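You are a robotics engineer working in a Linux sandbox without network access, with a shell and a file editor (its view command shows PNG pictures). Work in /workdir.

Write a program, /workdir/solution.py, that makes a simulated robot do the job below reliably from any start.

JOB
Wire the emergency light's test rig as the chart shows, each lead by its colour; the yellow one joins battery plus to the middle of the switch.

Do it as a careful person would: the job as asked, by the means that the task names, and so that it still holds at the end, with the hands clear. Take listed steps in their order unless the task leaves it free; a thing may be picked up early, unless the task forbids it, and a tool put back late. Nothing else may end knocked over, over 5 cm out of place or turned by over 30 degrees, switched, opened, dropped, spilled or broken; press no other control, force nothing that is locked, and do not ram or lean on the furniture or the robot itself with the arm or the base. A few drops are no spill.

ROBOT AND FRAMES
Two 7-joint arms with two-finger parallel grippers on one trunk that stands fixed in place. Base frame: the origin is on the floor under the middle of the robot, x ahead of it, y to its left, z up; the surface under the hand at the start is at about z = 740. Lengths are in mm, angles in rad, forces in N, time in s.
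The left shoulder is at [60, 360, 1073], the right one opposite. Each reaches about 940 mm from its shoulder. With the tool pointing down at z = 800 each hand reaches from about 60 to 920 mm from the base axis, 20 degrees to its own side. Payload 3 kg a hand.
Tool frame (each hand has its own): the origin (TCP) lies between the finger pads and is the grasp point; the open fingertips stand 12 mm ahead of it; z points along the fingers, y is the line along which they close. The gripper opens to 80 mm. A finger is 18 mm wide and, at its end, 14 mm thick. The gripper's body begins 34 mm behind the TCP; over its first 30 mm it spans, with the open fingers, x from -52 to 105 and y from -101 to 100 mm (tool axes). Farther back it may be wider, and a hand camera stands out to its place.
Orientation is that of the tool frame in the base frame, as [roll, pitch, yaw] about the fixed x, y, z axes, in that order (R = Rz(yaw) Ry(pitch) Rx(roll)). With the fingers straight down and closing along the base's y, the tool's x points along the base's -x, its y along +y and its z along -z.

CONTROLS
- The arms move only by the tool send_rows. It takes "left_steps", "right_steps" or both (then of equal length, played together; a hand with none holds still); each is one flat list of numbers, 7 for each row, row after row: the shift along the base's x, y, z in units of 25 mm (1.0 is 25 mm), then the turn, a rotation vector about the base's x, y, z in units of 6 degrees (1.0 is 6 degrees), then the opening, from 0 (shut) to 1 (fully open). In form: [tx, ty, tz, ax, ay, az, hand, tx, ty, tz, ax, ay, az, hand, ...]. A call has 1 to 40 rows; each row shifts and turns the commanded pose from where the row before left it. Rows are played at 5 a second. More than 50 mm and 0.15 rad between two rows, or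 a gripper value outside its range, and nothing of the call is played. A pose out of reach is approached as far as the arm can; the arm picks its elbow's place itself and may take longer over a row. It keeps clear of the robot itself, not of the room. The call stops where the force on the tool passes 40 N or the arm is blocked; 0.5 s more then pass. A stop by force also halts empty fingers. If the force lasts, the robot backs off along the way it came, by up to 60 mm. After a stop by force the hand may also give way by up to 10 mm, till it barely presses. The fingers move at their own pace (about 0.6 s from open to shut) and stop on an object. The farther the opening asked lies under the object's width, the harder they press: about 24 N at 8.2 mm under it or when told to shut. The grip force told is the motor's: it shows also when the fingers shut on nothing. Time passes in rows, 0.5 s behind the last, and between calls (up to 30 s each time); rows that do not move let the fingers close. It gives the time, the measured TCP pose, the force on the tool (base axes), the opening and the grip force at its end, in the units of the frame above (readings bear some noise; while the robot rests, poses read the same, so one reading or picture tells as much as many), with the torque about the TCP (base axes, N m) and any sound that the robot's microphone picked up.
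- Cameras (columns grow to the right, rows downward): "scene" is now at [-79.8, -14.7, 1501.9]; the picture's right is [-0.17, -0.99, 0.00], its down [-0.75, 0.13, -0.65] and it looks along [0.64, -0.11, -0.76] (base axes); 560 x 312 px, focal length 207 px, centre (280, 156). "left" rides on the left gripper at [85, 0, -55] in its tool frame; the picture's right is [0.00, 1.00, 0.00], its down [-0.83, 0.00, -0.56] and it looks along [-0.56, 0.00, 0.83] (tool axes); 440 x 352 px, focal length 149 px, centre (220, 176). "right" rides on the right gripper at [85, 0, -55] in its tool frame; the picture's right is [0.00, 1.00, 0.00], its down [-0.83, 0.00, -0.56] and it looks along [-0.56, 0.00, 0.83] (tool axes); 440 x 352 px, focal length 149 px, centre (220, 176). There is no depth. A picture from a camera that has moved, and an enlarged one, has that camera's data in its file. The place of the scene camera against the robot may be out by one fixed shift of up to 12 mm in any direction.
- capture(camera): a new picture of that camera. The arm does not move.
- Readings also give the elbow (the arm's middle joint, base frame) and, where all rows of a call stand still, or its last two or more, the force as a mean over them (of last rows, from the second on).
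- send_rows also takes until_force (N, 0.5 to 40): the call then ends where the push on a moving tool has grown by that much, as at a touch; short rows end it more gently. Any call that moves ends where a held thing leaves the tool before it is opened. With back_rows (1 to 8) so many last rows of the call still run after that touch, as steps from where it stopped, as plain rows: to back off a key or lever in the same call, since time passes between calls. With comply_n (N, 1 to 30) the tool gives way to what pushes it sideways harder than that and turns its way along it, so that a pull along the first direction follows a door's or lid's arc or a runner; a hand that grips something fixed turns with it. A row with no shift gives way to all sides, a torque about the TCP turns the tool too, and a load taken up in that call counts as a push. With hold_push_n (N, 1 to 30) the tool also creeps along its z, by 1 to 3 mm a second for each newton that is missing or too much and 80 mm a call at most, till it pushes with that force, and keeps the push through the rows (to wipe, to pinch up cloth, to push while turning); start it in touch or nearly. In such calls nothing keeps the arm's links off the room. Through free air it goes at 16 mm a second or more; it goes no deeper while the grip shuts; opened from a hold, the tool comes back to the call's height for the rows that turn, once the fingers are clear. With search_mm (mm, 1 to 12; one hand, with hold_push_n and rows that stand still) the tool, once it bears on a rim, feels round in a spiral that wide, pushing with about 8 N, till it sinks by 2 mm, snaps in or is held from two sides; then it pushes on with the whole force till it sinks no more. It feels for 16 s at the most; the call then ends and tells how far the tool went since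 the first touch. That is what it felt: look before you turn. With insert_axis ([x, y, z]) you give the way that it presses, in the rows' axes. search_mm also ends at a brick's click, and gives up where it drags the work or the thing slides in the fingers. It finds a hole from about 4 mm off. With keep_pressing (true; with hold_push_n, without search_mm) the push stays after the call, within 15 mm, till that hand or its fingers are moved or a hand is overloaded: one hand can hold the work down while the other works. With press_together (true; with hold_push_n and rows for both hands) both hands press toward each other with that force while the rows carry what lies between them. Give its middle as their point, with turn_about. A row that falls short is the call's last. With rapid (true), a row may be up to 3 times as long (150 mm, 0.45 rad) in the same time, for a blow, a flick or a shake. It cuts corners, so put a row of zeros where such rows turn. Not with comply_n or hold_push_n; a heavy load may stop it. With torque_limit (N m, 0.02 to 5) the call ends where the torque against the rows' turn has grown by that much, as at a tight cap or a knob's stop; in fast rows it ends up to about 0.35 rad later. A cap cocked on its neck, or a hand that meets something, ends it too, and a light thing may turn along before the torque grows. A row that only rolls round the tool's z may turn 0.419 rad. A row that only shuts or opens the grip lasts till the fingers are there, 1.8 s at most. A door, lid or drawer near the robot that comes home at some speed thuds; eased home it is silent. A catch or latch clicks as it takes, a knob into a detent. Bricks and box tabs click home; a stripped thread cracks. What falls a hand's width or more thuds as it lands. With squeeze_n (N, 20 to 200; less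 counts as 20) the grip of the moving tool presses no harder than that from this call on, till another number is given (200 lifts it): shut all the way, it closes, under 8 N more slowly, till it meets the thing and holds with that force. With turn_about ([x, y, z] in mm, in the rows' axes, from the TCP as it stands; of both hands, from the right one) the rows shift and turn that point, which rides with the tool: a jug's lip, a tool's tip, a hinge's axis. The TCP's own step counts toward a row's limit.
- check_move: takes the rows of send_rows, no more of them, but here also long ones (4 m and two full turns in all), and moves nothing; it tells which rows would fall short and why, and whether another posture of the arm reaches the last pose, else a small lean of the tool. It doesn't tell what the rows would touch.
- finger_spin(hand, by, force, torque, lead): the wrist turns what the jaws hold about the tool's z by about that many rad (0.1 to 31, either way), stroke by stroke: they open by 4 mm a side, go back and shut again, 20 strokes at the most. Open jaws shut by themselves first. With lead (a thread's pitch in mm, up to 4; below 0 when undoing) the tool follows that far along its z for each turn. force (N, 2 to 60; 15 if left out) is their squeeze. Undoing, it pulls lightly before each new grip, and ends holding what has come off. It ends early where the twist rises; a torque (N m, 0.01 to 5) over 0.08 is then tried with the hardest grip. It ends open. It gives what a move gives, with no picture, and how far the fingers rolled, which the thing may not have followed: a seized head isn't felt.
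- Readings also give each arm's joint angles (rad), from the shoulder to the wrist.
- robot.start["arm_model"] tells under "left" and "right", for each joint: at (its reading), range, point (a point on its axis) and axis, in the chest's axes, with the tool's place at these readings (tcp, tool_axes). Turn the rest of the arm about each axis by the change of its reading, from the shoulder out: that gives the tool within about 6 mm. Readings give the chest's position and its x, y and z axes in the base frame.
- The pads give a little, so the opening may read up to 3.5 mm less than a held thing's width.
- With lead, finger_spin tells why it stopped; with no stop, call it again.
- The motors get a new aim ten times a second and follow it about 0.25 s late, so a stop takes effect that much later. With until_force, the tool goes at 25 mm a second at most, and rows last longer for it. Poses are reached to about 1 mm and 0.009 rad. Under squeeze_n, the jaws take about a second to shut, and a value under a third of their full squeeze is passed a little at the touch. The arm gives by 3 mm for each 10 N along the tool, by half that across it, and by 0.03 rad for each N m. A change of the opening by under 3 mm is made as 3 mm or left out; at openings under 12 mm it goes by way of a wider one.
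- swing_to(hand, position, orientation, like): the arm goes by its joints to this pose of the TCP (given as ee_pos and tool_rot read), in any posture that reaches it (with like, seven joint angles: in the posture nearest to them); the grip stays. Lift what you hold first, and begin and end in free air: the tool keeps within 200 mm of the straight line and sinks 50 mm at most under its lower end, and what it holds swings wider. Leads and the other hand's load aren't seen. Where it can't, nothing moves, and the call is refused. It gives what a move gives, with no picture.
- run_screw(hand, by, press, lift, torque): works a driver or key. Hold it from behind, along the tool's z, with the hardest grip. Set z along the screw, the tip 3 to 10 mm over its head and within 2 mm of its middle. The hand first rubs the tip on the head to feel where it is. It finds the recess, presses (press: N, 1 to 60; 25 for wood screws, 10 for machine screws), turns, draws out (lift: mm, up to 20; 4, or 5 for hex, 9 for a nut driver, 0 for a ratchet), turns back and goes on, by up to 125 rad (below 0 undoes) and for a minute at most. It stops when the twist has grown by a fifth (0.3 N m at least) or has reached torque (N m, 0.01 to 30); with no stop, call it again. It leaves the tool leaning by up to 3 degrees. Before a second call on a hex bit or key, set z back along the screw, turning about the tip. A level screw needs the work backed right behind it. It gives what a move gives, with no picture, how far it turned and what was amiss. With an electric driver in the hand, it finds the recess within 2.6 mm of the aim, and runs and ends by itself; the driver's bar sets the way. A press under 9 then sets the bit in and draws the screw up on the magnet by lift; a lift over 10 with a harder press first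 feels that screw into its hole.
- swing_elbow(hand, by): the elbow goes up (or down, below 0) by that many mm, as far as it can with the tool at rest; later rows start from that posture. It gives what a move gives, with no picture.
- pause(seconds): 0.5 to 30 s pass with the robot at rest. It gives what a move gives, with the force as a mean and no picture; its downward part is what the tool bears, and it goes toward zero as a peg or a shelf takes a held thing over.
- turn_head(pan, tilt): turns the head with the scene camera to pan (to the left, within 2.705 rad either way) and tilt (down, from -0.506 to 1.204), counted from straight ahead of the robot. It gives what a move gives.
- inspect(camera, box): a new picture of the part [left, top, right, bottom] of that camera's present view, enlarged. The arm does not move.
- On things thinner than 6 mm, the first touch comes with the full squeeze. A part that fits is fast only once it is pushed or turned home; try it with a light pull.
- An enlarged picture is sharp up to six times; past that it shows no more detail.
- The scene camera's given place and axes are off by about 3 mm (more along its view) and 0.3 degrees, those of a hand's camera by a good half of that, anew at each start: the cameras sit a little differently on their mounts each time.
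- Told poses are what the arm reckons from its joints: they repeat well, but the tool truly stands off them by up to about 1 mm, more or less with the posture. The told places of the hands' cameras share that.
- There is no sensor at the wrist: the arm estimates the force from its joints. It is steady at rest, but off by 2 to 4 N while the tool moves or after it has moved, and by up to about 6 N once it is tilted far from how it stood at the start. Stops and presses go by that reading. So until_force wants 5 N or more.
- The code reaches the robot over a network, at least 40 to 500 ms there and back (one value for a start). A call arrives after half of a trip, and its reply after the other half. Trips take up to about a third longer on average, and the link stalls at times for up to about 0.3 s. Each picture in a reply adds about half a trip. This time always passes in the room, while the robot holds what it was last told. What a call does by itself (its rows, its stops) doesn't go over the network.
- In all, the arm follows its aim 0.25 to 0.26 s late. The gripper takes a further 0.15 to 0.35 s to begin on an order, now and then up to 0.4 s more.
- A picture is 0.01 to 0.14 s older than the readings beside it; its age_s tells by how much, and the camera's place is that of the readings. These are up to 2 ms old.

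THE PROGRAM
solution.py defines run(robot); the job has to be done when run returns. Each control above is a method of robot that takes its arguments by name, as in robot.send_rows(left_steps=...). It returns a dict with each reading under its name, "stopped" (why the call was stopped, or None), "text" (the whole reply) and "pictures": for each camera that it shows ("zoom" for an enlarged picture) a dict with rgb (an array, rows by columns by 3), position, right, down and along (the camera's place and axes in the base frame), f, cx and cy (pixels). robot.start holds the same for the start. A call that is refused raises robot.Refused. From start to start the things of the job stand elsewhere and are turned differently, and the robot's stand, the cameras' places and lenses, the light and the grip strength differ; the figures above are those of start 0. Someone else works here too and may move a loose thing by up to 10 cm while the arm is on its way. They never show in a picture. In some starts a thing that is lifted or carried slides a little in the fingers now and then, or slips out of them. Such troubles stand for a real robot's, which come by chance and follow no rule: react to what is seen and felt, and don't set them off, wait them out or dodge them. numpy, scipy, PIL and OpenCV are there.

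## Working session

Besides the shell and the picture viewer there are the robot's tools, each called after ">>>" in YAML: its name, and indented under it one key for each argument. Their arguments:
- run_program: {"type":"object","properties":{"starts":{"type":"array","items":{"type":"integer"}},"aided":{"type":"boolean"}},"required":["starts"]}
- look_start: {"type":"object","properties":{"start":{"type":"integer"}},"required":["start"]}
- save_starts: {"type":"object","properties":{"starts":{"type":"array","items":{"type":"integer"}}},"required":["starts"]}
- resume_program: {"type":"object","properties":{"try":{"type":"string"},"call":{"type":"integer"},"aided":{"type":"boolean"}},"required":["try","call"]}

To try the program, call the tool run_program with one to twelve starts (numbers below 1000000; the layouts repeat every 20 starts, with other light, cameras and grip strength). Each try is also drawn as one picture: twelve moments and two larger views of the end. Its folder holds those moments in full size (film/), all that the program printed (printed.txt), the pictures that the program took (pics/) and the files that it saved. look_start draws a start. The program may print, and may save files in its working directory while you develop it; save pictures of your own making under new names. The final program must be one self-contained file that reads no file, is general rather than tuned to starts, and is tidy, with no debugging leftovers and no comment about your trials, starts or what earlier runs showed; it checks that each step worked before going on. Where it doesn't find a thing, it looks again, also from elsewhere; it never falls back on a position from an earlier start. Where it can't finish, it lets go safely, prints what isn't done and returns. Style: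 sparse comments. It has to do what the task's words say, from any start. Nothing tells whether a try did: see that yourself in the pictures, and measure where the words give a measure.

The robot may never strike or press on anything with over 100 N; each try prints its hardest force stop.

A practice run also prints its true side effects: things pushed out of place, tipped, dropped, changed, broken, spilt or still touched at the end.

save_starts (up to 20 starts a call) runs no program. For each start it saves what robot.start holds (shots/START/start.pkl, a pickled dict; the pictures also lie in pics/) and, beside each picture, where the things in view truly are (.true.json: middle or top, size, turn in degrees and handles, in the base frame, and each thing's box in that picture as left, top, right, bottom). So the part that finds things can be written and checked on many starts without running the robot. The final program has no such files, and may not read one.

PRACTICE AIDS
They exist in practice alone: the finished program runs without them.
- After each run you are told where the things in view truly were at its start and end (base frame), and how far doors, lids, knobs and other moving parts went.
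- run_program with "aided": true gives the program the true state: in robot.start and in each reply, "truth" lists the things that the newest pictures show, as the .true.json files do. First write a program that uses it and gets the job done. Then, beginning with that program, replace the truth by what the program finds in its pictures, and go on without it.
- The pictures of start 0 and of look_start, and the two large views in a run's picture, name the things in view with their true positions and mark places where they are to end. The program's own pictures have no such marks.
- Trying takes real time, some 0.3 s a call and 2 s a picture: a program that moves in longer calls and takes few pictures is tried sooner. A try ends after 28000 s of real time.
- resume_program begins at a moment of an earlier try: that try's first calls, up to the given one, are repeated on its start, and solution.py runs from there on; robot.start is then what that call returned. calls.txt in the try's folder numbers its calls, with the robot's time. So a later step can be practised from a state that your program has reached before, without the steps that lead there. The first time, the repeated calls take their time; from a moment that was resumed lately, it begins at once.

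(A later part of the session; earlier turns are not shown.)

```bash
cd /workdir && cat src/b_rig.py
```

```text
@dataclass
class Rig:
    """The middle of the row of sockets, and the yaw in which plugs go in."""
    middle: np.ndarray
    yaw: float

    def point(self, u, v, z=None):
        """The place u to the right of the middle and v in front of the face."""
        u, v = np.broadcast_arrays(u, v)
        place = self.middle - u[..., None] * across(self.yaw) - v[..., None] * heading(self.yaw)
        if z is not None:
            place[..., 2] = z
        return place

    def local(self, points):
        offset = np.asarray(points) - self.middle
        return -offset @ across(self.yaw), -offset @ heading(self.yaw)

    def covers(self, points, rim=BOARD_RIM):
        u, v = self.local(points)
        return (v < rim) & (np.abs(u) < BOARD_HALF)

    def socket(self, index):
        return self.point(SOCKET_U[index], 0.0)


def greenness(rgb):
    rgb = rgb.astype(np.float32)
    return (rgb[..., 1] - np.maximum(rgb[..., 0], rgb[..., 2])) / (rgb[..., 1] + 20)


def rough_rig(view):
    """The rig's pose to a few cm, from its green blocks."""
    grid = lattice(np.array([0, 0, SOCKET_Z + 12]), heading(0), across(0),
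                   np.arange(250, 1150, 4.0), np.arange(-750, 750, 4.0))
    green = greenness(view.sample(grid)) > 0.3
    labels, count = ndimage.label(ndimage.binary_dilation(green, iterations=6))
    if count:
        areas = ndimage.sum(green, labels, range(1, count + 1))
        points = grid[green & (labels == 1 + np.argmax(areas))][:, :2]
        long_way = np.linalg.eigh(np.cov(points.T))[1][:, 1] if len(points) > 300 else None
        if long_way is not None:
            yaw = np.arctan(-long_way[0] / long_way[1])
            left = np.percentile(points @ across(yaw)[:2], [1, 99])
            front = np.percentile(points @ heading(yaw)[:2], 2) + 28
            if abs(np.ptp(left) - 505) < 70:
                return Rig(front * heading(yaw) + left.mean() * across(yaw) + SOCKET_Z * UP, yaw)
    return None


def find_rings(view, rig, u_range, half_height, cell=0.5):
    """Pixels of the sockets' rings on the rig's face."""
    radius = np.hypot(*np.mgrid[-11:11.01:cell, -11:11.01:cell])
    template = cv2.GaussianBlur(((radius > 3.5) & (radius < 8)).astype(np.float32), (0, 0), 0.6 / cell)
    right = -across(rig.yaw)
    rows, columns = np.arange(-half_height - 11, half_height + 11, cell), np.arange(u_range[0] - 11, u_range[1] + 11, cell)
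    red = view.sample(lattice(rig.middle, UP, right, rows, columns))[..., 0].astype(np.float32)
    score = cv2.matchTemplate(red, template, cv2.TM_CCOEFF_NORMED)
    found = peaks(score, int(12 / cell), 0.62) * cell
    places = rig.middle + (found[:, :1] - half_height) * UP + (found[:, 1:] + u_range[0]) * right
    return view.project(places[view.sees(places, 8)])


def fit_rig(views, guess, slack):
    """The rig's pose from its sockets' rings, or None."""
    rings = [(view, pixel) for view in views for pixel in find_rings(view, guess, (-236 - slack, 236 + slack), slack)]
    if len(rings) < 5:
        return None
    spots = np.array([view.on_level(pixel, SOCKET_Z) for view, pixel in rings])
    best = (0, None, None)
    for a, b in itertools.permutations(spots, 2):
        gap = a - b
        yaw = np.arctan2(-gap[0], gap[1])
        if np.linalg.norm(gap) < 90 or abs(wrap(yaw - guess.yaw)) > 0.2:
            continue
        u, v = Rig(a, yaw).local(spots)
        for own in SOCKET_U[np.abs(SOCKET_U - guess.local(a)[0]) < slack]:
            miss = np.hypot((u + own)[:, None] - SOCKET_U, v[:, None])
            merit = np.sum(np.maximum(0, 1 - (miss.min(1) / 6) ** 2))
            if merit > best[0]:
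                best = (merit, Rig(a + own * across(yaw), yaw), miss)
    merit, rig, miss = best
    if merit < 4.5:
        return None
    matches = [(*ring, row.argmin()) for ring, row in zip(rings, miss) if row.min() < 6]

    def errors(x):
        trial = Rig(x[:3], x[3])
        seen = [(view.project(trial.socket(k)) - pixel) * np.linalg.norm(view.eye - trial.socket(k)) / view.f
                for view, pixel, k in matches]
        return np.append(np.ravel(seen), 0.1 * (x[2] - SOCKET_Z))

    x = least_squares(errors, [*rig.middle, rig.yaw], loss="soft_l1", f_scale=0.3).x
    return Rig(x[:3], x[3])
```

```bash
cd /workdir && cat src/c_plugs.py
```

```text
# Log colour of each lead against the bench: brightness, red over blue, green over both.
TINTS = {
    "white": (0.66, 0.45, -0.02), "red": (-0.36, 1.36, -0.46), "black": (-0.74, 0.24, -0.01),
    "blue": (-0.62, -0.61, -0.05), "purple": (-0.38, 0.08, -0.64), "yellow": (-0.04, 1.5, 0.42),
}
PLUG_RADIUS, PLUG_HALF, PIN_TIP = 6.0, 15.0, 25.0
LYING = TABLE + PLUG_RADIUS


@dataclass
class Plug:
    """The middle of a plug's body and the way its pin points."""
    colour: str
    middle: np.ndarray
    yaw: float
    pitch: float = 0.0
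    misfit: float = 0.0

    def along(self, distance):
        return self.middle + np.multiply.outer(distance, heading(self.yaw, self.pitch))

    def lies_flat(self):
        return self.middle[2] < LYING + 5 and abs(self.pitch) < 0.15


def log_colour(rgb):
    r, g, b = np.log(cv2.GaussianBlur(rgb.astype(np.float32), (0, 0), 0.7) + 8).transpose(2, 0, 1)
    return np.dstack([(r + g + b) / 3, r - b, g - (r + b) / 2])


def bench_tint(view, rig):
    zone = rig.point(*np.meshgrid(np.arange(-280, 280, 5.0), np.arange(30, 260, 5.0)), TABLE)
    return np.median(view.sample(zone, log_colour(view.rgb))[view.sees(zone)], axis=0)


def smooth_step(x, low, high):
    return np.clip((x - low) / (high - low), 0, 1).astype(np.float32)


class Sight:
    """A view, with how much of each pixel is covered by each lead's colour or by anything at all."""

    def __init__(self, view, bench):
        self.view = view
        colour = log_colour(view.rgb)
        bare = ((np.abs(colour[..., 1] - bench[1]) < 0.13) & (np.abs(colour[..., 2] - bench[2]) < 0.08)).astype(np.float32)
        pixels_per_mm = view.f / (view.eye[2] - TABLE)
        reach = np.clip(9 * pixels_per_mm, 6, 30)
        self.bench = cv2.morphologyEx(bare, cv2.MORPH_OPEN, np.ones((3, 3)))
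        bare *= colour[..., 0] > cv2.GaussianBlur(colour[..., 0], (0, 0), reach / 2) - 0.12
        total, weight = 1e-5 * bench[0], 1e-5
        for sigma, share in ((reach, 1.0), (3 * reach, 0.05)):
            total = total + share * cv2.GaussianBlur(bare * colour[..., 0], (0, 0), sigma)
            weight = weight + share * cv2.GaussianBlur(bare, (0, 0), sigma)
        colour[..., 0] -= total / weight
        colour[..., 1:] -= bench[1:]
        scale = np.array([0.55, 1.0, 1.5], np.float32)
        colour *= scale
        tints = np.array(list(TINTS.values()), np.float32) * scale
        amount = np.clip(colour @ tints.T / np.sum(tints ** 2, axis=1), 0, 2.2)
        off = np.linalg.norm(colour[..., None, :] - amount[..., None] * tints, axis=-1)
        nearest = off.argmin(axis=-1)
        # Close up, contact shadows are dark enough to pass for black.
        amount[..., list(TINTS).index("black")] -= 0.4 * smooth_step(pixels_per_mm, 1.0, 1.7)
        self.cover = {name: smooth_step(amount[..., k], 0.25, 0.65) * (nearest == k) * smooth_step(off[..., k], 0.55, 0.4)
                      for k, name in enumerate(TINTS)}
        self.cover["black"] = cv2.morphologyEx(self.cover["black"], cv2.MORPH_CLOSE, disc(2 * pixels_per_mm))
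        self.clutter = np.maximum(sum(self.cover.values()), smooth_step(np.hypot(colour[..., 1], colour[..., 2]), 0.2, 0.35))


def outline_distance(plug, eye, rays):
    """How far rays pass outside the coloured part of a plug, and where along its axis."""
    axis = heading(plug.yaw, plug.pitch)
    offset = eye - plug.middle
    cos = rays @ axis
    sin = np.sqrt(np.maximum(1 - cos ** 2, 1e-4))
    aside = np.abs(rays @ np.cross(axis, offset)) / sin
    along = (offset @ axis - cos * (rays @ offset)) / sin ** 2

    def barrel(first, last, radius):
        bulge = np.sqrt(np.maximum(radius ** 2 - aside ** 2, 0)) * np.abs(cos)
        return np.maximum(aside - radius, np.maximum(first - along, along - last) * sin - bulge)

    sleeve = barrel(-PIN_TIP, -PLUG_HALF, np.interp(along, [-PIN_TIP, -PLUG_HALF], [2.7, 4.0]))
    coloured = np.minimum(np.minimum(barrel(-PLUG_HALF, PLUG_HALF, PLUG_RADIUS), sleeve), barrel(-60, 0, 1.9))
    return coloured, barrel(0, PIN_TIP, 3.0), along


def fit_plug(sights, plug, free_height=False):
    """Fit a plug's outline to what the sights show, flat on the bench or in any attitude."""
    def posed(x):
        height, pitch = x[3:] if free_height else (plug.middle[2], plug.pitch)
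        return Plug(plug.colour, np.array([x[0], x[1], height]), wrap(x[2]), pitch)

    x = np.array([*plug.middle[:2], plug.yaw, plug.middle[2], plug.pitch][:5 if free_height else 3])
    for softness in (1.3, 0.7):
        now, data = posed(x), []
        for sight in sights:
            view, axis = sight.view, heading(now.yaw, now.pitch)
            places = lattice(now.middle, axis, unit(np.cross(axis, view.eye - now.middle)),
                             np.arange(-38, 38, 1.5), np.arange(-11, 11.1, 1.0))
            cover, clutter = view.sample(places, sight.cover[plug.colour]), view.sample(places, sight.clutter)
            rays = unit(places - view.eye)
            coloured, pin, along = outline_distance(now, view.eye, rays)
            weight = view.sees(places) * (1 - 0.85 * smooth_step(clutter - cover, 0.3, 0.7))
            weight *= np.where((pin < 1) & (coloured > 0), 0.35 if plug.colour in ("black", "white") else 1.0, 1.0)
            weight *= np.where(along < -28, 0.6, 1.0)
            blur = np.hypot(softness, 0.5 * np.linalg.norm(view.eye - now.middle) / view.f)
            data.append((view.eye, rays.reshape(-1, 3), cover.ravel(), weight.ravel(), blur))

        def errors(y):
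            trial = posed(y)
            parts = [weight * (0.5 - 0.5 * np.tanh(outline_distance(trial, eye, rays)[0] / blur) - cover)
                     for eye, rays, cover, weight, blur in data]
            return np.concatenate([*parts, 0.05 * (y[3:4] - LYING), 1.0 * y[4:]])

        x = x + least_squares(lambda step: errors(x + step), np.zeros(len(x)), x_scale=[1, 1, 0.05, 1, 0.05][:len(x)],
                              ftol=1e-3, max_nfev=15).x
    result = posed(x)
    result.misfit = np.sum(errors(x) ** 2) / max(sum(np.sum(weight ** 2 * cover) for _, _, cover, weight, _ in data), 1)
    return result


def plug_kernels(cell):
    a, b = np.mgrid[-21:21.01:cell, -21:21.01:cell]
    for yaw in np.arange(0, np.pi, np.pi / 12):
        along, aside = np.abs(a * np.cos(yaw) + b * np.sin(yaw)), np.abs(b * np.cos(yaw) - a * np.sin(yaw))
        body, flank = (along < 14) & (aside < 4.6), (along < 14) & (aside > 9) & (aside < 13)
        yield yaw, (body / body.sum() - 0.8 * flank / flank.sum()).astype(np.float32)


def find_plugs(sight, colour, near, reach, cell=1.5):
    """The plugs of one colour that seem to lie on the bench near a place, likeliest first."""
    view, span = sight.view, np.arange(-reach - 30, reach + 30, cell)
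    places = lattice(level(near, LYING), heading(0), across(0), span, span)
    seen = view.sees(places)
    if not seen.any():
        return []
    box = ndimage.find_objects(seen.astype(int))[0]
    places, seen = places[box], seen[box]
    on_bench = cv2.morphologyEx(view.sample(places, sight.bench), cv2.MORPH_CLOSE, disc(22 / cell)) > 0.5
    cover = view.sample(places, sight.cover[colour])
    yaws, kernels = zip(*plug_kernels(cell))
    scores = np.array([cv2.filter2D(cover, -1, kernel) for kernel in kernels])
    plugs = []
    allowed = seen & on_bench & (apart(places, near) < reach + 8)
    for r, c in np.rint(peaks(scores.max(axis=0) * allowed, 9, 0.42)[:14]).astype(int):
        if any(np.linalg.norm(p.middle - places[r, c]) < 10 for p in plugs):
            continue
        yaw = yaws[scores[:, r, c].argmax()]
        best = min((fit_plug([sight], Plug(colour, places[r, c] + 2 * heading(way), way)) for way in (yaw, yaw + np.pi)),
                   key=lambda p: p.misfit)
        if best.misfit < 0.3 and view.sees(best.along([-28, 22])).all() and apart(best.middle, near) < reach:
            plugs.append(best)
    return distinct(plugs, 10)


def distinct(plugs, gap):
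    plugs = sorted(plugs, key=lambda p: p.misfit)
    return [p for k, p in enumerate(plugs) if all(apart(p.middle, q.middle) > gap for q in plugs[:k])]


def trace_cables(sight, rig, colour, ends, cell=2.0):
    """For each pair of ends, the likeliest course of a cable of this colour between them, with its toll."""
    view = sight.view
    spots = view.on_level(view.project(np.array(ends)), LYING)
    low, high = spots.min(axis=0) - [220, 220, 0], spots.max(axis=0) + 220
    places = lattice(low, heading(0), across(0), *(np.arange(0, size, cell) for size in (high - low)[:2]))
    cover = view.sample(places, sight.cover[colour])
    own = smooth_step(cv2.dilate(cover, disc(1)), 0.05, 0.3)
    other = np.minimum(view.sample(places, sight.clutter), 1)
    toll = (15.5 - np.maximum(14 * own, 9 * other) - cover + 30 * rig.covers(places, BOARD_RIM + 4)).ravel()
    index = np.arange(toll.size).reshape(places.shape[:2])
    a = np.concatenate([index[:-1].ravel(), index[:, :-1].ravel()])
    b = np.concatenate([index[1:].ravel(), index[:, 1:].ravel()])
    nodes = [index[tuple(np.rint((spot - low)[:2] / cell).astype(int))] for spot in spots]
    total, before = dijkstra(csr_matrix((toll[a] + toll[b], (a, b)), (toll.size,) * 2), False, nodes, True)
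    courses = {}
    for first, last in itertools.combinations(range(len(ends)), 2):
        way = [nodes[last]]
        while way[-1] != nodes[first]:
            way.append(before[first, way[-1]])
        courses[first, last] = (total[first, nodes[last]], places.reshape(-1, 3)[way])
    return courses
```

```bash
cd /workdir && cat src/d_grasp.py src/e_order.py
```

```text
GRASP_Z, HIGH_GRASP_Z = TABLE + 14.2, TABLE + 16.2
CARRY_Z, HOVER_Z, VIEW_Z = TABLE + 66, TABLE + 92, TABLE + 125
NEAREST, FARTHEST = 275.0, 775.0
PAD_HALF, FINGER = 9.0, 14.0
# The underside of the gripper and its camera: ahead of the TCP, and to its left.
PALM = np.array([(a, b) for a in (-17, 17) for b in np.linspace(-102, 102, 35)] + [(-70, -20), (-70, 20)], float)
FINGERTIPS = np.array([(a, b) for a in (-PAD_HALF, PAD_HALF) for b in (-26, 0, 26)])
ENTRIES = (0, -12, 12, -24, 24, -36, 36, -50, 50, -65, -80, -95, -110)


def shoulder(hand):
    return np.array([60.0, 360.0 * SIDE[hand], 1073.0])


def reaches(hand, place):
    distance = apart(place, shoulder(hand))
    return (NEAREST < distance) & (distance < FARTHEST)


def within_reach(hand, place):
    offset = level(place - shoulder(hand), 0)
    return place - offset + unit(offset) * np.clip(np.linalg.norm(offset), NEAREST + 30, FARTHEST)


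def best_hand(place):
    return min(HANDS, key=lambda hand: abs(apart(place, shoulder(hand)) - 500))


def wrist_yaw(hand, place, yaw):
    """This yaw as the wrist can take it at a place, or None."""
    offset = place - shoulder(hand)
    bearing = np.arctan2(offset[1], offset[0])
    for choice in (wrap(yaw), wrap(yaw) - SIDE[hand] * 2 * np.pi):
        if max(-3.8 + SIDE[hand] * bearing, -3.5) < SIDE[hand] * choice < min(2.15 + SIDE[hand] * bearing, 2.4):
            return choice
    return None


def placed(outline, place, yaw):
    return place + outline[:, :1] * heading(yaw) + outline[:, 1:] * across(yaw)


def clears_rig(rig, place, yaw):
    return not (rig.covers(placed(PALM, place, yaw), 2).any() or rig.covers(placed(FINGERTIPS, place, yaw)).any())


@dataclass
class Grasp:
    """`entry` is where the fingers come down, counted from `place` along the tool's yaw."""
    hand: str
    place: np.ndarray
    yaw: float
    reverse: bool = False
    direct: bool = True
    cost: float = 0.0
    opening: float = 24.0
    entry: float = 0.0

    def landing(self):
        return self.place + self.entry * heading(self.yaw)

    def resembles(self, other):
        return apart(self.landing(), other.landing()) < 9 and abs(wrap(self.yaw - other.yaw)) < 0.35


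def possible_grasps(rig, plug, socket, failed, hands=HANDS):
    """Grasps that reach and clear the rig, best first. Direct ones can take the plug on to its socket."""
    grasps = []
    for hand, reverse, skew, offset in itertools.product(hands, (False, True), (0, -0.25, 0.25, -0.5, 0.5), (-3, -7, -10)):
        place = level(plug.along(offset), GRASP_Z if plug.lies_flat() else max(GRASP_Z, plug.along(offset)[2] + 7))
        yaw = wrist_yaw(hand, place, plug.yaw + skew + np.pi * reverse)
        if yaw is None or not reaches(hand, place) or not clears_rig(rig, place, yaw):
            continue
        direct = not reverse and reaches(hand, rig.point(SOCKET_U[socket], 15))
        distances = [apart(p, shoulder(hand)) for p in (place, rig.socket(socket))]
        cost = 500 * (not direct) + 100 * reverse + 120 * skew ** 2 + 0.6 * abs(offset + 3)
        cost += 0.05 * max(distances) + max(0, NEAREST + 55 - min(distances))
        cost += 15 * sum(old.hand == hand and apart(old.place, place) < 20 for old in failed)
        grasps.append(Grasp(hand, place, yaw, reverse, direct, cost, 24 + 16 * abs(skew)))
    return sorted(grasps, key=lambda g: g.cost)


def obstacles(sights, plug, places):
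    """How surely something other than the plug is at these places: every sight has to allow it."""
    result = 1.0
    for sight in sights:
        view = sight.view
        coloured, pin, along = outline_distance(plug, view.eye, unit(places - view.eye))
        own = ((coloured < 1.5) & (along > -35)) | (pin < 2)
        other = view.sample(places, sight.clutter) - own * view.sample(places, sight.cover[plug.colour])
        other = np.where(own & (places[..., 2] < plug.middle[2]), 1.0, other * (pin > 2) * (np.abs(coloured) > 1.5))
        result = np.minimum(result, np.where(view.sees(places), other, 0.03))
    return result


def plan_grasp(rig, sights, plug, grasps, loop_gap, failed, cell=1.5):
    """The grasp, with its opening and way in, that meets the least of what lies around the plug.

    A loop that gets between the fingers is carried off with them, so they come down outside the loops and slide in low.
    """
    rows, columns = np.arange(-135, 70, cell), np.arange(-81, 82, cell)
    bottom = TABLE if plug.lies_flat() else max(TABLE, plug.middle[2] - PLUG_RADIUS)
    floor = lattice(level(plug.middle, bottom), heading(plug.yaw), across(plug.yaw), rows, columns)
    beside = (np.abs(columns)[None, :] > PLUG_RADIUS + 2) * cell ** 2
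    lying = obstacles(sights, plug, floor + 2 * UP) * beside
    raised = obstacles(sights, plug, floor + 9 * UP) * beside
    floating = np.max([obstacles(sights, plug, floor + z * UP) for z in range(16, 47, 5)], axis=0) * cell ** 2
    tall = np.maximum(raised, floating)
    floating += 0.3 * smooth_step(loop_gap(floor), 8, 0) * cell ** 2
    best = None
    for grasp, narrower in itertools.product(grasps, (0, 5)):
        if best is not None and grasp.cost > best.cost:
            break
        x, y = (floor - grasp.place) @ heading(grasp.yaw), np.abs((floor - grasp.place) @ across(grasp.yaw))
        half = (grasp.opening - narrower) / 2
        fingers = (y > half - 1) & (y < half + FINGER + 1)
        pinched = (y < half) & (np.abs(x) < PAD_HALF + 1)
        cables = lying[pinched | fingers & (np.abs(x) < PAD_HALF)].sum()
        place = level(grasp.place, max(grasp.place[2], HIGH_GRASP_Z if cables > 12 else GRASP_Z))
        for entry in ENTRIES:
            landing = np.abs(x - entry) < PAD_HALF + 2
            swept = fingers & (x > min(entry, 0) - PAD_HALF) & (x < max(entry, 0) + PAD_HALF)
            option = replace(grasp, place=place, opening=2 * half, entry=entry)
            option.cost += (narrower + 0.15 * abs(entry) + 3 * (entry != 0) + 0.15 * cables + 0.6 * raised[pinched].sum()
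                            + 0.5 * tall[landing & fingers].sum() + 0.6 * floating[landing & (y < half + FINGER / 2)].sum()
                            + 0.15 * raised[swept].sum() + 0.03 * lying[swept].sum()
                            + 80 * sum(option.resembles(old) for old in failed))
            if (best is None or option.cost < best.cost) and reaches(option.hand, option.landing()) \
                    and clears_rig(rig, option.landing(), option.yaw):
                best = option
    return best


LANE, FAR_LANE = 165.0, 220.0


@dataclass(eq=False)
class Stage:
    """A lead as it lies now or is expected to lie: its filled sockets, its loose plugs and its course on the bench."""
    lead: Lead
    seated: tuple
    plugs: list
    course: np.ndarray
    moves: tuple = ()

    def loop_gap(self, rig, places):
        """How far places are from the part of the lead that floats in front of its sockets."""
        if not self.seated:
            return np.full(places.shape[:-1], np.inf)
        ends = SOCKET_U[list(self.seated)]
        (u, v), half = rig.local(places), np.ptp(ends) / 2
        bulge = 95 if half == 0 else 170 if self.lead.long else 128
        return np.hypot(u - ends.mean(), np.maximum(0, v + half - bulge)) - half

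    def gap(self, places):
        """How near places come to the part of the lead that lies on the bench."""
        return apart(self.course[:, None], np.reshape(places, (-1, 3))).min(initial=np.inf)


@dataclass(eq=False)
class Move:
    """A plug goes to its socket while its lead is dragged or lifted, or it is only put aside."""
    before: Stage
    plug: Plug
    socket: int
    way: str
    after: Stage
    cost: float


def trailing_plug(rig, lead, plug, socket, way):
    """Where the other plug is likely to come to lie when this one is taken to a socket."""
    inward, (u, v) = -lead.outward(socket), rig.local(plug.middle)
    offset = inward * (u - SOCKET_U[socket])
    if lead.long:
        aside, v, turn = 200, FAR_LANE, 1.4
    elif way == "lifted":
        aside, v, turn = 80, LANE + 15, 1.8
    else:
        v = np.clip(v - 10 - 45 * inward * wrap(plug.yaw - rig.yaw), 130 if offset > 80 else 50, 155)
        aside, turn = np.clip(62 + offset / 2, 50, 135), v / 95
    return Plug(lead.colour, rig.point(SOCKET_U[socket] + inward * aside, v, LYING), rig.yaw - inward * turn)


def half_done(rig, lead, socket, plug):
    cable = np.linspace(rig.point(SOCKET_U[socket], 120), plug.along(-60), 12)
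    return Stage(lead, (socket,), [plug], np.vstack([cable, plug.along(np.arange(-60, PIN_TIP, 8))]))


def add_moves(rig, stage, failed):
    """Give a stage the ways in which its lead can be finished."""
    lead = stage.lead
    done = Stage(lead, lead.sockets, [], np.empty((0, 3)))

    def move(before, plug, socket, way, after, cost=0.0):
        grasps = possible_grasps(rig, plug, socket, failed)
        if grasps or before is not stage:
            cost += (grasps[0].cost if grasps else 900) + 100 * sum(apart(old.place, plug.middle) < 20 for old in failed)
            before.moves += (Move(before, plug, socket, way, after, cost),)

    def finish(half):
        move(half, half.plugs[0], sum(lead.sockets) - half.seated[0], "dragged", done)
        return half

    if not stage.plugs:
        return
    if stage.seated:
        plug, socket = finish(stage).plugs[0], stage.seated[0]
        aside = Plug(lead.colour, rig.point(rig.local(plug.middle)[0], LANE + 10, LYING), rig.yaw)
        move(stage, plug, sum(lead.sockets) - socket, "aside", finish(half_done(rig, lead, socket, aside)), 60)
        return
    plugs = sorted(stage.plugs, key=lambda plug: rig.local(plug.along(-PIN_TIP))[0])
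    leading = int(sum(SOCKET_U[k] - rig.local(plug.middle)[0] for k, plug in zip(lead.sockets, plugs)) > 0)
    ways = ("lifted",) if len(plugs) == 1 else ("dragged",) if lead.long else ("dragged", "lifted")
    for (k, plug), way in itertools.product(enumerate(plugs), ways):
        socket = lead.sockets[leading if lead.long else k]
        half = finish(half_done(rig, lead, socket, trailing_plug(rig, lead, plug, socket, way)))
        move(stage, plug, socket, way, half, 65 if way == "lifted" else 40 * (k != leading))


def clash(rig, move, other):
    """How much another lead is in the way of a move, or is disturbed by it."""
    body, cover = move.plug.along(np.array([-12.0, 6.0])), 70 * len(other.seated) ** 2
    cost = (40 + cover) * smooth_step(other.loop_gap(rig, body).min(), 34, 14)
    cost += 45 * smooth_step(other.gap(body), 28, 10) + 12 * (len(other.seated) == 1)
    cost += sum(60 * smooth_step(move.before.gap(plug.along(np.array([-12.0, 0.0, 12.0]))), 14, 6) for plug in other.plugs)
    if not move.before.seated:
        cost += sum(0.7 * cover * smooth_step(other.loop_gap(rig, plug.middle), 22, 4) for plug in move.before.plugs)
        cost += 200 * (move.way != "lifted" and not other.seated and other.gap(move.before.course) < 2.5)
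    return float(cost)


def next_move(rig, stages, setbacks):
    """The first move of the order in which the leads are least in each other's way."""
    clashes = cache(lambda move, other: clash(rig, move, other))

    def options(state):
        for k, stage in enumerate(state):
            others = state[:k] + state[k + 1:]
            for move in stage.moves:
                rest = least(state[:k] + (move.after,) + state[k + 1:])
                yield move.cost + sum(clashes(move, other) for other in others) + rest, move

    @cache
    def least(state):
        return min((cost for cost, _ in options(state)), default=0.0)

    return min(options(tuple(stages)), key=lambda option: option[0] + 30 * setbacks[option[1].before.lead])[1]
```

```bash
cd /workdir && cat src/f_job.py
```

```text
PARK = {hand: np.array([400.0, 450.0 * SIDE[hand], 1100.0]) for hand in HANDS}
STANDOFF = 24.0
# The way down with a hanging lead: how far beyond the socket, and how far above the carrying height.
HOP = np.array([(-100, 274), (-100, 194), (-30, 104), (50, 34), (125, 0), (40, 0)], float)
MOST_SETBACKS = 12


class Job:
    def __init__(self, robot):
        self.body = Body(robot)
        self.rig = None
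        self.overview = None
        self.bench = {}
        self.posture = {}
        self.seated = set()
        self.stages = []
        self.failed = []
        self.missed = set()
        self.doubtful = []
        self.setbacks = {lead: 0 for lead in CHART}

    def move(self, hand, path, speed=200.0):
        stopped = self.body.follow(hand, path, speed)["stopped"]
        if stopped:
            raise Trouble(f"the {hand} arm was stopped: {stopped}")
        if np.linalg.norm(self.body.place(hand) - path[-1][0]) > 14:
            raise Trouble(f"the {hand} arm did not reach its goal")

    def holds(self, hand):
        return self.body.opening[hand] == 0 and 9.3 < self.body.width(hand) < 12.8

    def park(self):
        body, rows = self.body, {}
        for hand in HANDS:
            here = body.place(hand)
            if np.linalg.norm(here - PARK[hand]) > 15:
                rise = [(level(here, VIEW_Z), None)] if here[2] < VIEW_Z - 10 else []
                rows[hand] = body.rows(hand, rise + [(PARK[hand], 0.0)], 240)
        if rows:
            body.play(rows)
        for hand in rows:
            joints, elbow = body.state[hand + "_joint angles"], np.array(body.state[hand + "_elbow"])
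            first_joints, first_elbow = self.posture.setdefault(hand, (joints, elbow))
            if np.linalg.norm(elbow - first_elbow) > 70:
                body.take_posture(hand, first_joints)
                log("posture", elbow, first_elbow, body.state[hand + "_elbow"])

    # Looking

    def scene(self, at, width):
        """A scene picture that is about so many mm wide at a place."""
        lens = self.body.lens["scene"]
        return self.body.look("scene", at, max(1.0, lens.size[0] * np.linalg.norm(lens.eye - at) / (lens.f * width)))

    def find_rig(self):
        body = self.body
        body.opening = {hand: 24.0 for hand in HANDS}
        self.park()
        for head in (None, (0.0, 0.85), (0.25, 0.7), (-0.25, 1.0)):
            if head:
                body.turn_head(*head)
            whole = body.look("scene")
            guess = rough_rig(whole)
            seen = guess and fit_rig([self.scene(guess.middle, 700)], guess, 45)
            if seen:
                break
        else:
            raise Trouble("the rig was not found")
        self.bench["scene"] = bench_tint(whole, seen)
        guess = Rig(level(seen.middle, SOCKET_Z), seen.yaw)
        for v, z in ((60, 160), (85, 200), (35, 150)):
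            body.play({hand: body.rows(hand, [(seen.point(-170 * SIDE[hand], v, TABLE + z), seen.yaw)], 240) for hand in HANDS})
            for hand in HANDS:
                body.centre_camera(hand)
                self.bench[hand] = bench_tint(body.look(hand), seen)
            fits = {hand: fit_rig([body.look(hand, seen.point(-120 * SIDE[hand], 0), 1.7)], guess, 45) for hand in HANDS}
            fits = {hand: fit for hand, fit in fits.items() if fit}
            if fits:
                break
        else:
            raise Trouble("the sockets were not found")
        middle = np.mean([fit.middle for fit in fits.values()], axis=0)
        self.rig = Rig(level(middle, SOCKET_Z), np.mean([fit.yaw for fit in fits.values()]))
        for hand, fit in fits.items():
            body.shift[hand][[0, 2]] = ((self.rig.middle - fit.middle) @ body.turn(hand))[[0, 2]]
        log("fits", self.rig.middle, body.shift)
        body.shift["scene"] = self.rig.middle - seen.middle

    def plugs_in(self, sight, colour, near, reach):
        """The loose plugs that a sight shows, leaving out the rig itself."""
        return [plug for plug in find_plugs(sight, colour, near, reach) if not self.rig.covers(plug.middle)]

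    def open_sockets(self, lead):
        return [k for k in lead.sockets if k not in self.seated]

    def sweep(self):
        """Sights of the whole bench from above, through the hands' cameras."""
        body, rig, sights = self.body, self.rig, []
        for u, v in ((330, 90), (140, 70)):
            places = {hand: within_reach(hand, rig.point(-u * SIDE[hand], v, TABLE + 210)) for hand in HANDS}
            body.play({hand: body.rows(hand, [(places[hand], rig.yaw)], 240) for hand in HANDS})
            for hand in HANDS:
                sights.append(Sight(body.look(hand, level(places[hand] - 80 * heading(rig.yaw), TABLE), 1.7), self.bench[hand]))
        self.park()
        return sights

    def survey(self, wanted):
        """Find how every lead lies. Where a wanted one is not seen from afar, look from above as well."""
        middle = self.rig.point(0, 120, TABLE)
        self.park()
        self.overview = Sight(self.scene(middle, 1050), self.bench["scene"])
        loose = self.loose_plugs([self.overview], middle)
        if any(len(loose.get(lead, [])) < len(self.open_sockets(lead)) or self.setbacks[lead] > 1 for lead in wanted):
            log("sweep")
            loose = self.loose_plugs([self.overview] + self.sweep(), middle)
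        show(self.overview, [plug for plugs in loose.values() for plug in plugs])
        self.stages = [self.stage(lead, loose.get(lead, [])) for lead in CHART]

    def loose_plugs(self, sights, middle):
        """The loose plugs of each lead, as far as they can be told."""
        found = {}
        for colour in TINTS:
            kin = [lead for lead in CHART if lead.colour == colour and self.open_sockets(lead)]
            count = sum(len(self.open_sockets(lead)) for lead in kin)
            plugs = [plug for sight in sights if kin for plug in self.plugs_in(sight, colour, middle, 560)]
            for plug in plugs:
                plug.misfit += 0.1 * sum(apart(plug.middle, place) < 15 for place in self.doubtful)
            plugs = distinct(plugs, 22)
            if len(kin) == 1:
                found[kin[0]] = plugs[:count]
            elif kin and len(plugs) >= count:
                found.update(self.share_out(kin, plugs[:count]))
        return found

    def cable_ends(self, plugs, sockets):
        return [plug.along(-PIN_TIP) for plug in plugs] + [self.rig.point(SOCKET_U[k], 45) for k in sockets]

    def share_out(self, kin, plugs):
        """Tell two leads of one colour apart by following their cables."""
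        seated = [k for lead in kin for k in lead.sockets if k in self.seated]
        ends = self.cable_ends(plugs, seated)
        courses = trace_cables(self.overview, self.rig, kin[0].colour, ends)
        owner = {len(plugs) + n: next(lead for lead in kin if k in lead.sockets) for n, k in enumerate(seated)}
        options = []
        for first in itertools.combinations(range(4), 2):
            pairs = dict(zip(kin, (first, tuple(k for k in range(4) if k not in first))))
            if all(k in pairs[lead] for k, lead in owner.items()):
                travel = sum(apart(ends[k], self.rig.socket(lead.sockets[0])) for lead, pair in pairs.items() for k in pair)
                options.append((sum(courses[pair][0] for pair in pairs.values()) + 0.05 * travel, pairs))
        pairs = min(options, key=lambda option: option[0])[1]
        return {lead: [plugs[k] for k in pair if k < len(plugs)] for lead, pair in pairs.items()}

    def stage(self, lead, plugs):
        seated = tuple(k for k in lead.sockets if k in self.seated)
        course = [np.empty((0, 3))] + [plug.along(np.arange(-PIN_TIP, PIN_TIP, 4)) for plug in plugs]
        if plugs and len(plugs) + len(seated) == 2:
            course.append(trace_cables(self.overview, self.rig, lead.colour, self.cable_ends(plugs, seated))[0, 1][1])
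        return Stage(lead, seated, plugs, np.vstack(course))

    def loop_gap(self, lead, places):
        """How far places are from the other leads' loops."""
        return np.min([stage.loop_gap(self.rig, places) for stage in self.stages if stage.lead != lead], axis=0)

    def shows_plug(self, sight, lead, socket):
        barrel = self.rig.point(*np.meshgrid(SOCKET_U[socket] + np.arange(-3, 4.0), np.arange(13, 27.0)))
        log("socket", socket, float(sight.view.sample(barrel, sight.cover[lead.colour]).mean()))
        return sight.view.sample(barrel, sight.cover[lead.colour]).mean() > 0.3

    def check_sockets(self):
        """Forget the sockets in which no plug of the right colour is seen, neither from afar nor from above."""
        self.park()
        halves = [Sight(self.scene(self.rig.point(u, 30), 420), self.bench["scene"]) for u in (-125, 125)]
        show(halves[0], [])
        show(halves[1], [])
        for lead in CHART:
            for socket in self.seated & set(lead.sockets):
                if not self.shows_plug(halves[int(SOCKET_U[socket] > 0)], lead, socket):
                    place = self.rig.point(SOCKET_U[socket], 20)
                    hand = best_hand(place)
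                    self.move(hand, [(within_reach(hand, level(place, VIEW_Z + 20)), self.rig.yaw)], 240)
                    sight = Sight(self.body.look(hand, place, 2.4), self.bench[hand])
                    show(sight, [])
                    if not self.shows_plug(sight, lead, socket):
                        self.seated.remove(socket)
                    self.park()

    def close_look(self, hand, plug, place, yaw):
        """Look at a plug from a pose, and find it anew."""
        self.move(hand, [(within_reach(hand, place), yaw)], 240)
        sight = Sight(self.body.look(hand, plug.middle, 2.1), self.bench[hand])
        found = self.plugs_in(sight, plug.colour, plug.middle, 35)
        show(sight, found)
        if not found:
            self.doubtful.append(plug.middle)
            raise Trouble(f"the {plug.colour} plug is no longer where it was")
        return sight, min(found, key=lambda p: p.misfit + 0.004 * apart(p.middle, plug.middle))

    def study(self, lead, plug, socket):
        """Measure a plug from its side and from behind, at the yaw of the grasp, and plan how to take it."""
        rig, last = self.rig, None
        for _ in range(3):
            grasps = possible_grasps(rig, plug, socket, self.failed)
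            hand, yaw = (grasps[0].hand, grasps[0].yaw) if grasps else (best_hand(plug.middle), rig.yaw)
            if last and hand == last[0] and abs(yaw - last[1]) < 0.35:
                break
            if last and hand != last[0]:
                self.park()
            aside = across(yaw) * np.sign(across(yaw) @ (shoulder(hand) - plug.middle))
            if apart(plug.middle, shoulder(hand)) < NEAREST + 125:
                aside = -aside
            u, v = rig.local(plug.middle + 55 * aside + 60 * heading(yaw))
            side, plug = self.close_look(hand, plug, rig.point(u, max(v, 40 * abs(np.sin(yaw - rig.yaw)) - 10), VIEW_Z), yaw)
            last = (hand, yaw)
        if not grasps:
            return plug, None
        rear, seen = self.close_look(hand, plug, level(plug.middle, HOVER_Z), yaw)
        plug = fit_plug([side, rear], replace(seen, middle=crossing([side.view, rear.view], [plug.middle, seen.middle])), True)
        if plug.misfit > 0.3 or not LYING - 6 < plug.middle[2] < TABLE + 60:
            raise Trouble(f"the {plug.colour} plug has moved")
        grasps = [g for g in possible_grasps(rig, plug, socket, self.failed, [hand]) if abs(g.yaw - yaw) < 1.2]
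        return plug, plan_grasp(rig, [side, rear], plug, grasps, lambda places: self.loop_gap(lead, places), self.failed)

    # Handling

    def pick(self, grasp):
        """Take a plug and leave by the way in. Gives the place at which the fingers shut."""
        body, hand, landing = self.body, grasp.hand, grasp.landing()
        self.failed.append(grasp)
        body.opening[hand] = grasp.opening
        above = (level(landing, max(CARRY_Z, landing[2] + 35)), grasp.yaw)
        self.move(hand, [above, above, (landing + 24 * UP, grasp.yaw)], 90)
        if grasp.entry:
            body.go(hand, level(landing, max(landing[2], HIGH_GRASP_Z + 1)), grasp.yaw, 25, until_force=9)
            log("landed", body.place(hand), body.force(hand), body.width(hand))
            if body.place(hand)[2] < landing[2] + 9:
                body.go(hand, level(grasp.place, body.place(hand)[2]), grasp.yaw, 25, until_force=9)
        if apart(body.place(hand), grasp.place) < 4:
            body.go(hand, grasp.place, grasp.yaw, 25, until_force=9)
        log("down", body.place(hand), body.force(hand), body.width(hand))
        if apart(body.place(hand), grasp.place) < 4 and body.place(hand)[2] < max(grasp.place[2], HIGH_GRASP_Z) + 1.5:
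            body.grip(hand, 0.0)
            log("shut", body.place(hand), body.force(hand), body.width(hand))
        here = body.place(hand)
        if body.opening[hand] == 0 and not self.holds(hand) and self.rig.covers(here, 40):
            # A plug that lies against the board cannot turn straight in the fingers.
            self.move(hand, [(here - 20 * heading(self.rig.yaw), None)], 30)
            log("drawn", body.width(hand))
        if not self.holds(hand):
            body.grip(hand, grasp.opening)
        if grasp.entry:
            self.move(hand, [(body.place(hand) + 4 * UP, None), (level(landing, here[2] + 4), None)], 60)
        if not self.holds(hand):
            raise Trouble("the fingers did not get hold of a plug alone")
        self.failed.pop()
        return here

    def route(self, lead, socket, way, here):
        """Places to pass on the way to a socket, so that the lead's other plug comes to lie clear of the rig."""
        rig, (u, v), goal_u, outward = self.rig, self.rig.local(here), SOCKET_U[socket], lead.outward(socket)
        if self.seated & set(lead.sockets):
            return []
        if way == "lifted":
            aside, height = HOP.T * (1.3 if lead.long else 1.0)
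            lane = LANE + (15 if lead.long else -20)
            return [rig.point(u, max(v + 30, LANE), CARRY_Z + height[0]), *rig.point(goal_u + outward * aside, lane, CARRY_Z + height)]
        if lead.long:
            far = goal_u + 100 * outward
            return list(rig.point([0.75 * u + 0.25 * far, far, goal_u], [FAR_LANE, FAR_LANE, LANE], CARRY_Z))
        if abs(goal_u - u) > 80:
            return list(rig.point([0.75 * u + 0.25 * goal_u, goal_u], max(v, LANE), CARRY_Z))
        return []

    def carry(self, hand, goal, yaw, route=()):
        """Lift the held plug over the seated ones and take it above a place, with stops at which the cable settles."""
        here = self.body.place(hand)
        places = [within_reach(hand, place) for place in route] + [level(goal, CARRY_Z)]
        for leg in [(level(here, max(CARRY_Z, here[2] + 10)), None)] + [(place, yaw) for place in places]:
            self.move(hand, [leg], 95)
            if not self.holds(hand):
                raise Trouble("the plug slipped out of the fingers")

    def aim(self, hand, socket):
        """The socket's place along the face as this hand sees it."""
        view, u = self.body.look(hand, self.rig.socket(socket), 4), SOCKET_U[socket]
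        rings = find_rings(view, self.rig, (u - 6, u + 6), 7)
        keep(view)
        log("ring", len(rings) and self.rig.local(view.on_level(rings[0], SOCKET_Z)), u)
        return self.rig.local(view.on_level(rings[0], SOCKET_Z))[0] if len(rings) else u

    def seat(self, hand, socket, ahead, below):
        """Push the held plug home. Its tip is so far ahead of the TCP and so far below it."""
        body, rig, height = self.body, self.rig, SOCKET_Z + below
        self.move(hand, [(rig.point(SOCKET_U[socket], ahead + STANDOFF, height), rig.yaw)], 60)
        u = self.aim(hand, socket)
        body.heard = body.heard.replace("snap", "")
        body.go(hand, rig.point(u, ahead + 6, height), rig.yaw, 25, until_force=9)
        if rig.local(body.place(hand))[1] > ahead + 11:
            body.go(hand, rig.point(u, ahead + STANDOFF, height), None, 30)
            raise Trouble(f"something is in front of {SOCKETS[socket]}")
        if socket in self.missed:
            body.play({hand: [[0] * 7] * 5}, hold_push_n=16, search_mm=6, insert_axis=heading(rig.yaw).tolist())
            log("felt", rig.local(body.place(hand)), body.place(hand)[2] - height, ahead, below, body.width(hand), body.force(hand))
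            u, height = rig.local(body.place(hand))[0], body.place(hand)[2]
        if "snap" not in body.heard:
            body.go(hand, rig.point(u, ahead - 16, height), rig.yaw, 9, until_force=27)
            log("push", rig.local(body.place(hand)), body.place(hand)[2] - height, ahead, below, body.width(hand), body.force(hand))
        if "snap" not in body.heard:
            keep(body.look(hand, body.place(hand), 3))
            self.missed.add(socket)
            body.go(hand, rig.point(u, ahead + STANDOFF, height), None, 30)
            raise Trouble(f"the plug did not go into {SOCKETS[socket]}")
        self.seated.add(socket)

    def free_spot(self, hand, lead, socket, nearest):
        """A clear place nearby from which a hand can take a plug to its socket."""
        rig, sight = self.rig, self.overview
        spots = rig.point(*np.meshgrid(np.arange(-380, 381, 10.0), np.arange(nearest, 206, 10.0)), TABLE).reshape(-1, 3)
        taker = hand if reaches(hand, rig.point(SOCKET_U[socket], 15)) else best_hand(rig.socket(socket))
        cost = 0.15 * apart(spots, self.body.place(hand)) + 150 * smooth_step(self.loop_gap(lead, spots), 45, 25)
        for user, margin in itertools.product((hand, taker), (-35, 35)):
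            cost += 500 * ~reaches(user, spots + margin * unit(level(spots - shoulder(user), 0)))
        for k in set(lead.sockets) & self.seated:
            cost += 3 * np.maximum(0, apart(spots, rig.socket(k)) - (260 if lead.long else 175))
            cost += 100 * smooth_step(np.abs(rig.local(spots)[0] - SOCKET_U[k]), 50, 30)
        patch = lattice(0, heading(rig.yaw), across(rig.yaw), np.arange(-30, 31, 2.0), np.arange(-28, 29, 2.0)).reshape(-1, 3)
        others = np.maximum(sight.clutter - 0.7 * sight.cover[lead.colour], 0)
        cost += 600 * sight.view.sample(spots[:, None] + patch + 4 * UP, others).mean(axis=1)
        return spots[np.argmin(cost)]

    def set_down(self, hand, lead, socket, reverse=False, nearest=85):
        """Press the held plug on a clear place, pointing at the rig, so that it lies level. Gives the TCP's height over it."""
        body, spot = self.body, self.free_spot(hand, lead, socket, nearest)
        self.carry(hand, spot, wrist_yaw(hand, spot, self.rig.yaw + np.pi * reverse))
        self.move(hand, [(level(spot, GRASP_Z + 20), None)], 90)
        body.go(hand, level(spot, GRASP_Z - 7), None, 15, until_force=30)
        height = body.place(hand)[2] - LYING
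        log("set down", self.rig.local(spot), height, body.force(hand))
        body.go(hand, body.place(hand) + 7 * UP, None, 30)
        log("eased", body.place(hand)[2] - LYING, body.force(hand))
        keep(body.look(hand, body.place(hand), 2.5))
        return height

    def let_go(self):
        body = self.body
        for hand in HANDS:
            if body.opening[hand] == 0:
                body.grip(hand, 20.0)
        self.park()

    def deliver(self, hand, lead, socket, way, ahead, below):
        """Take the held plug to its socket and seat it, or else put it down."""
        try:
            route = self.route(lead, socket, way, self.body.place(hand))
            self.carry(hand, self.rig.point(SOCKET_U[socket], ahead + STANDOFF), self.rig.yaw, route)
            self.seat(hand, socket, ahead, below)
        except Trouble as trouble:
            log("trouble", trouble)
            if self.holds(hand):
                self.set_down(hand, lead, socket)
            raise

    def connect(self, move):
        """Bring a plug to its socket, or to a better place from which to take it there."""
        lead, socket = move.before.lead, move.socket
        plug, grasp = self.study(lead, move.plug, socket)
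        log("plug", np.array(self.rig.local(plug.middle)), plug.middle[2], "yaw", plug.yaw, "pitch", plug.pitch, "misfit", plug.misfit)
        if grasp is None:
            raise Trouble(f"the fingers cannot get at the {plug.colour} plug")
        log("grasp", grasp.hand, grasp.place, grasp.yaw, "rev", grasp.reverse, "direct", grasp.direct, "cost", grasp.cost, "op", grasp.opening, "entry", grasp.entry)
        hand, shut_at = grasp.hand, self.pick(grasp)
        ahead, below = (plug.middle - shut_at) @ heading(plug.yaw) + PIN_TIP, shut_at[2] - LYING
        if move.way == "aside" or not grasp.direct:
            self.set_down(hand, lead, socket, grasp.reverse, LANE)
            return
        if not plug.lies_flat() or below > 9.5:
            below = self.set_down(hand, lead, socket)
        self.deliver(hand, lead, socket, move.way, ahead, below)

    def lay_anew(self, lead, socket):
        """Free a lead whose loose plug cannot be had: pull its other plug, lift it all and lay it down again."""
        body, rig = self.body, self.rig
        place = rig.point(SOCKET_U[socket], SEATED_V + 3, SOCKET_Z + GRASP_Z - LYING)
        hand = best_hand(place)
        self.move(hand, [(level(place, VIEW_Z), rig.yaw)], 240)
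        shut_at = self.pick(Grasp(hand, place, rig.yaw, opening=20.0))
        self.move(hand, [(shut_at - 30 * heading(rig.yaw), None)], 30)
        self.seated.remove(socket)
        log("pulled", body.width(hand), body.force(hand))
        self.deliver(hand, lead, socket, "lifted", rig.local(shut_at)[1] - SEATED_V + PIN_TIP, shut_at[2] - SOCKET_Z)

    def attempt(self, lead, step, *arguments):
        """Try a step, and count a setback for its lead unless one more of its plugs is in afterwards."""
        before = len(self.open_sockets(lead))
        try:
            step(*arguments)
        except Trouble as trouble:
            log("TROUBLE", trouble)
        self.setbacks[lead] += len(self.open_sockets(lead)) >= before
        self.let_go()

    def advance(self, leads):
        """Look at the bench and take the next step with one of these leads."""
        self.survey(leads)
        waiting = sorted((stage for stage in self.stages if stage.lead in leads), key=lambda stage: self.setbacks[stage.lead])
        for stage in waiting:
            add_moves(self.rig, stage, self.failed)
            if stage.seated and (not stage.moves or self.setbacks[stage.lead] % 4 == 3):
                log("==", self.body.state["t"], stage.lead.colour, stage.seated[0], "[0 0] yaw 0 RELAY")
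                self.attempt(stage.lead, self.lay_anew, stage.lead, stage.seated[0])
                return
        if any(stage.moves for stage in waiting):
            move = next_move(self.rig, self.stages, self.setbacks)
            log("==", self.body.state["t"], move.plug.colour, move.socket, np.array(self.rig.local(move.plug.middle)), "yaw", move.plug.yaw, {"lifted": "LIFT", "aside": "ASIDE"}.get(move.way, ""))
            self.attempt(move.before.lead, self.connect, move)
            return
        log("NOT FOUND", leads)
        for lead in leads:
            self.setbacks[lead] += 4

    def wire(self):
        self.find_rig()
        while True:
            if "pop" in self.body.heard or len(self.seated) == len(SOCKETS):
                self.body.heard = ""
                self.check_sockets()
            leads = [lead for lead in CHART if self.open_sockets(lead) and self.setbacks[lead] < MOST_SETBACKS]
            if not leads:
                return
            # The long leads lie over the short ones, so they come last.
            self.advance([lead for lead in leads if not lead.long] or leads)


def run(robot):
    job = Job(robot)
    try:
        job.wire()
    except (Trouble, robot.Refused) as trouble:
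        print(f"Stopped: {trouble}")
        job.let_go()
    for lead in CHART:
        for socket in job.open_sockets(lead):
            print(f"Not done: the {lead.colour} lead is not plugged into {SOCKETS[socket]}.")
    log("END", len(job.seated), list(job.setbacks.values()))
```

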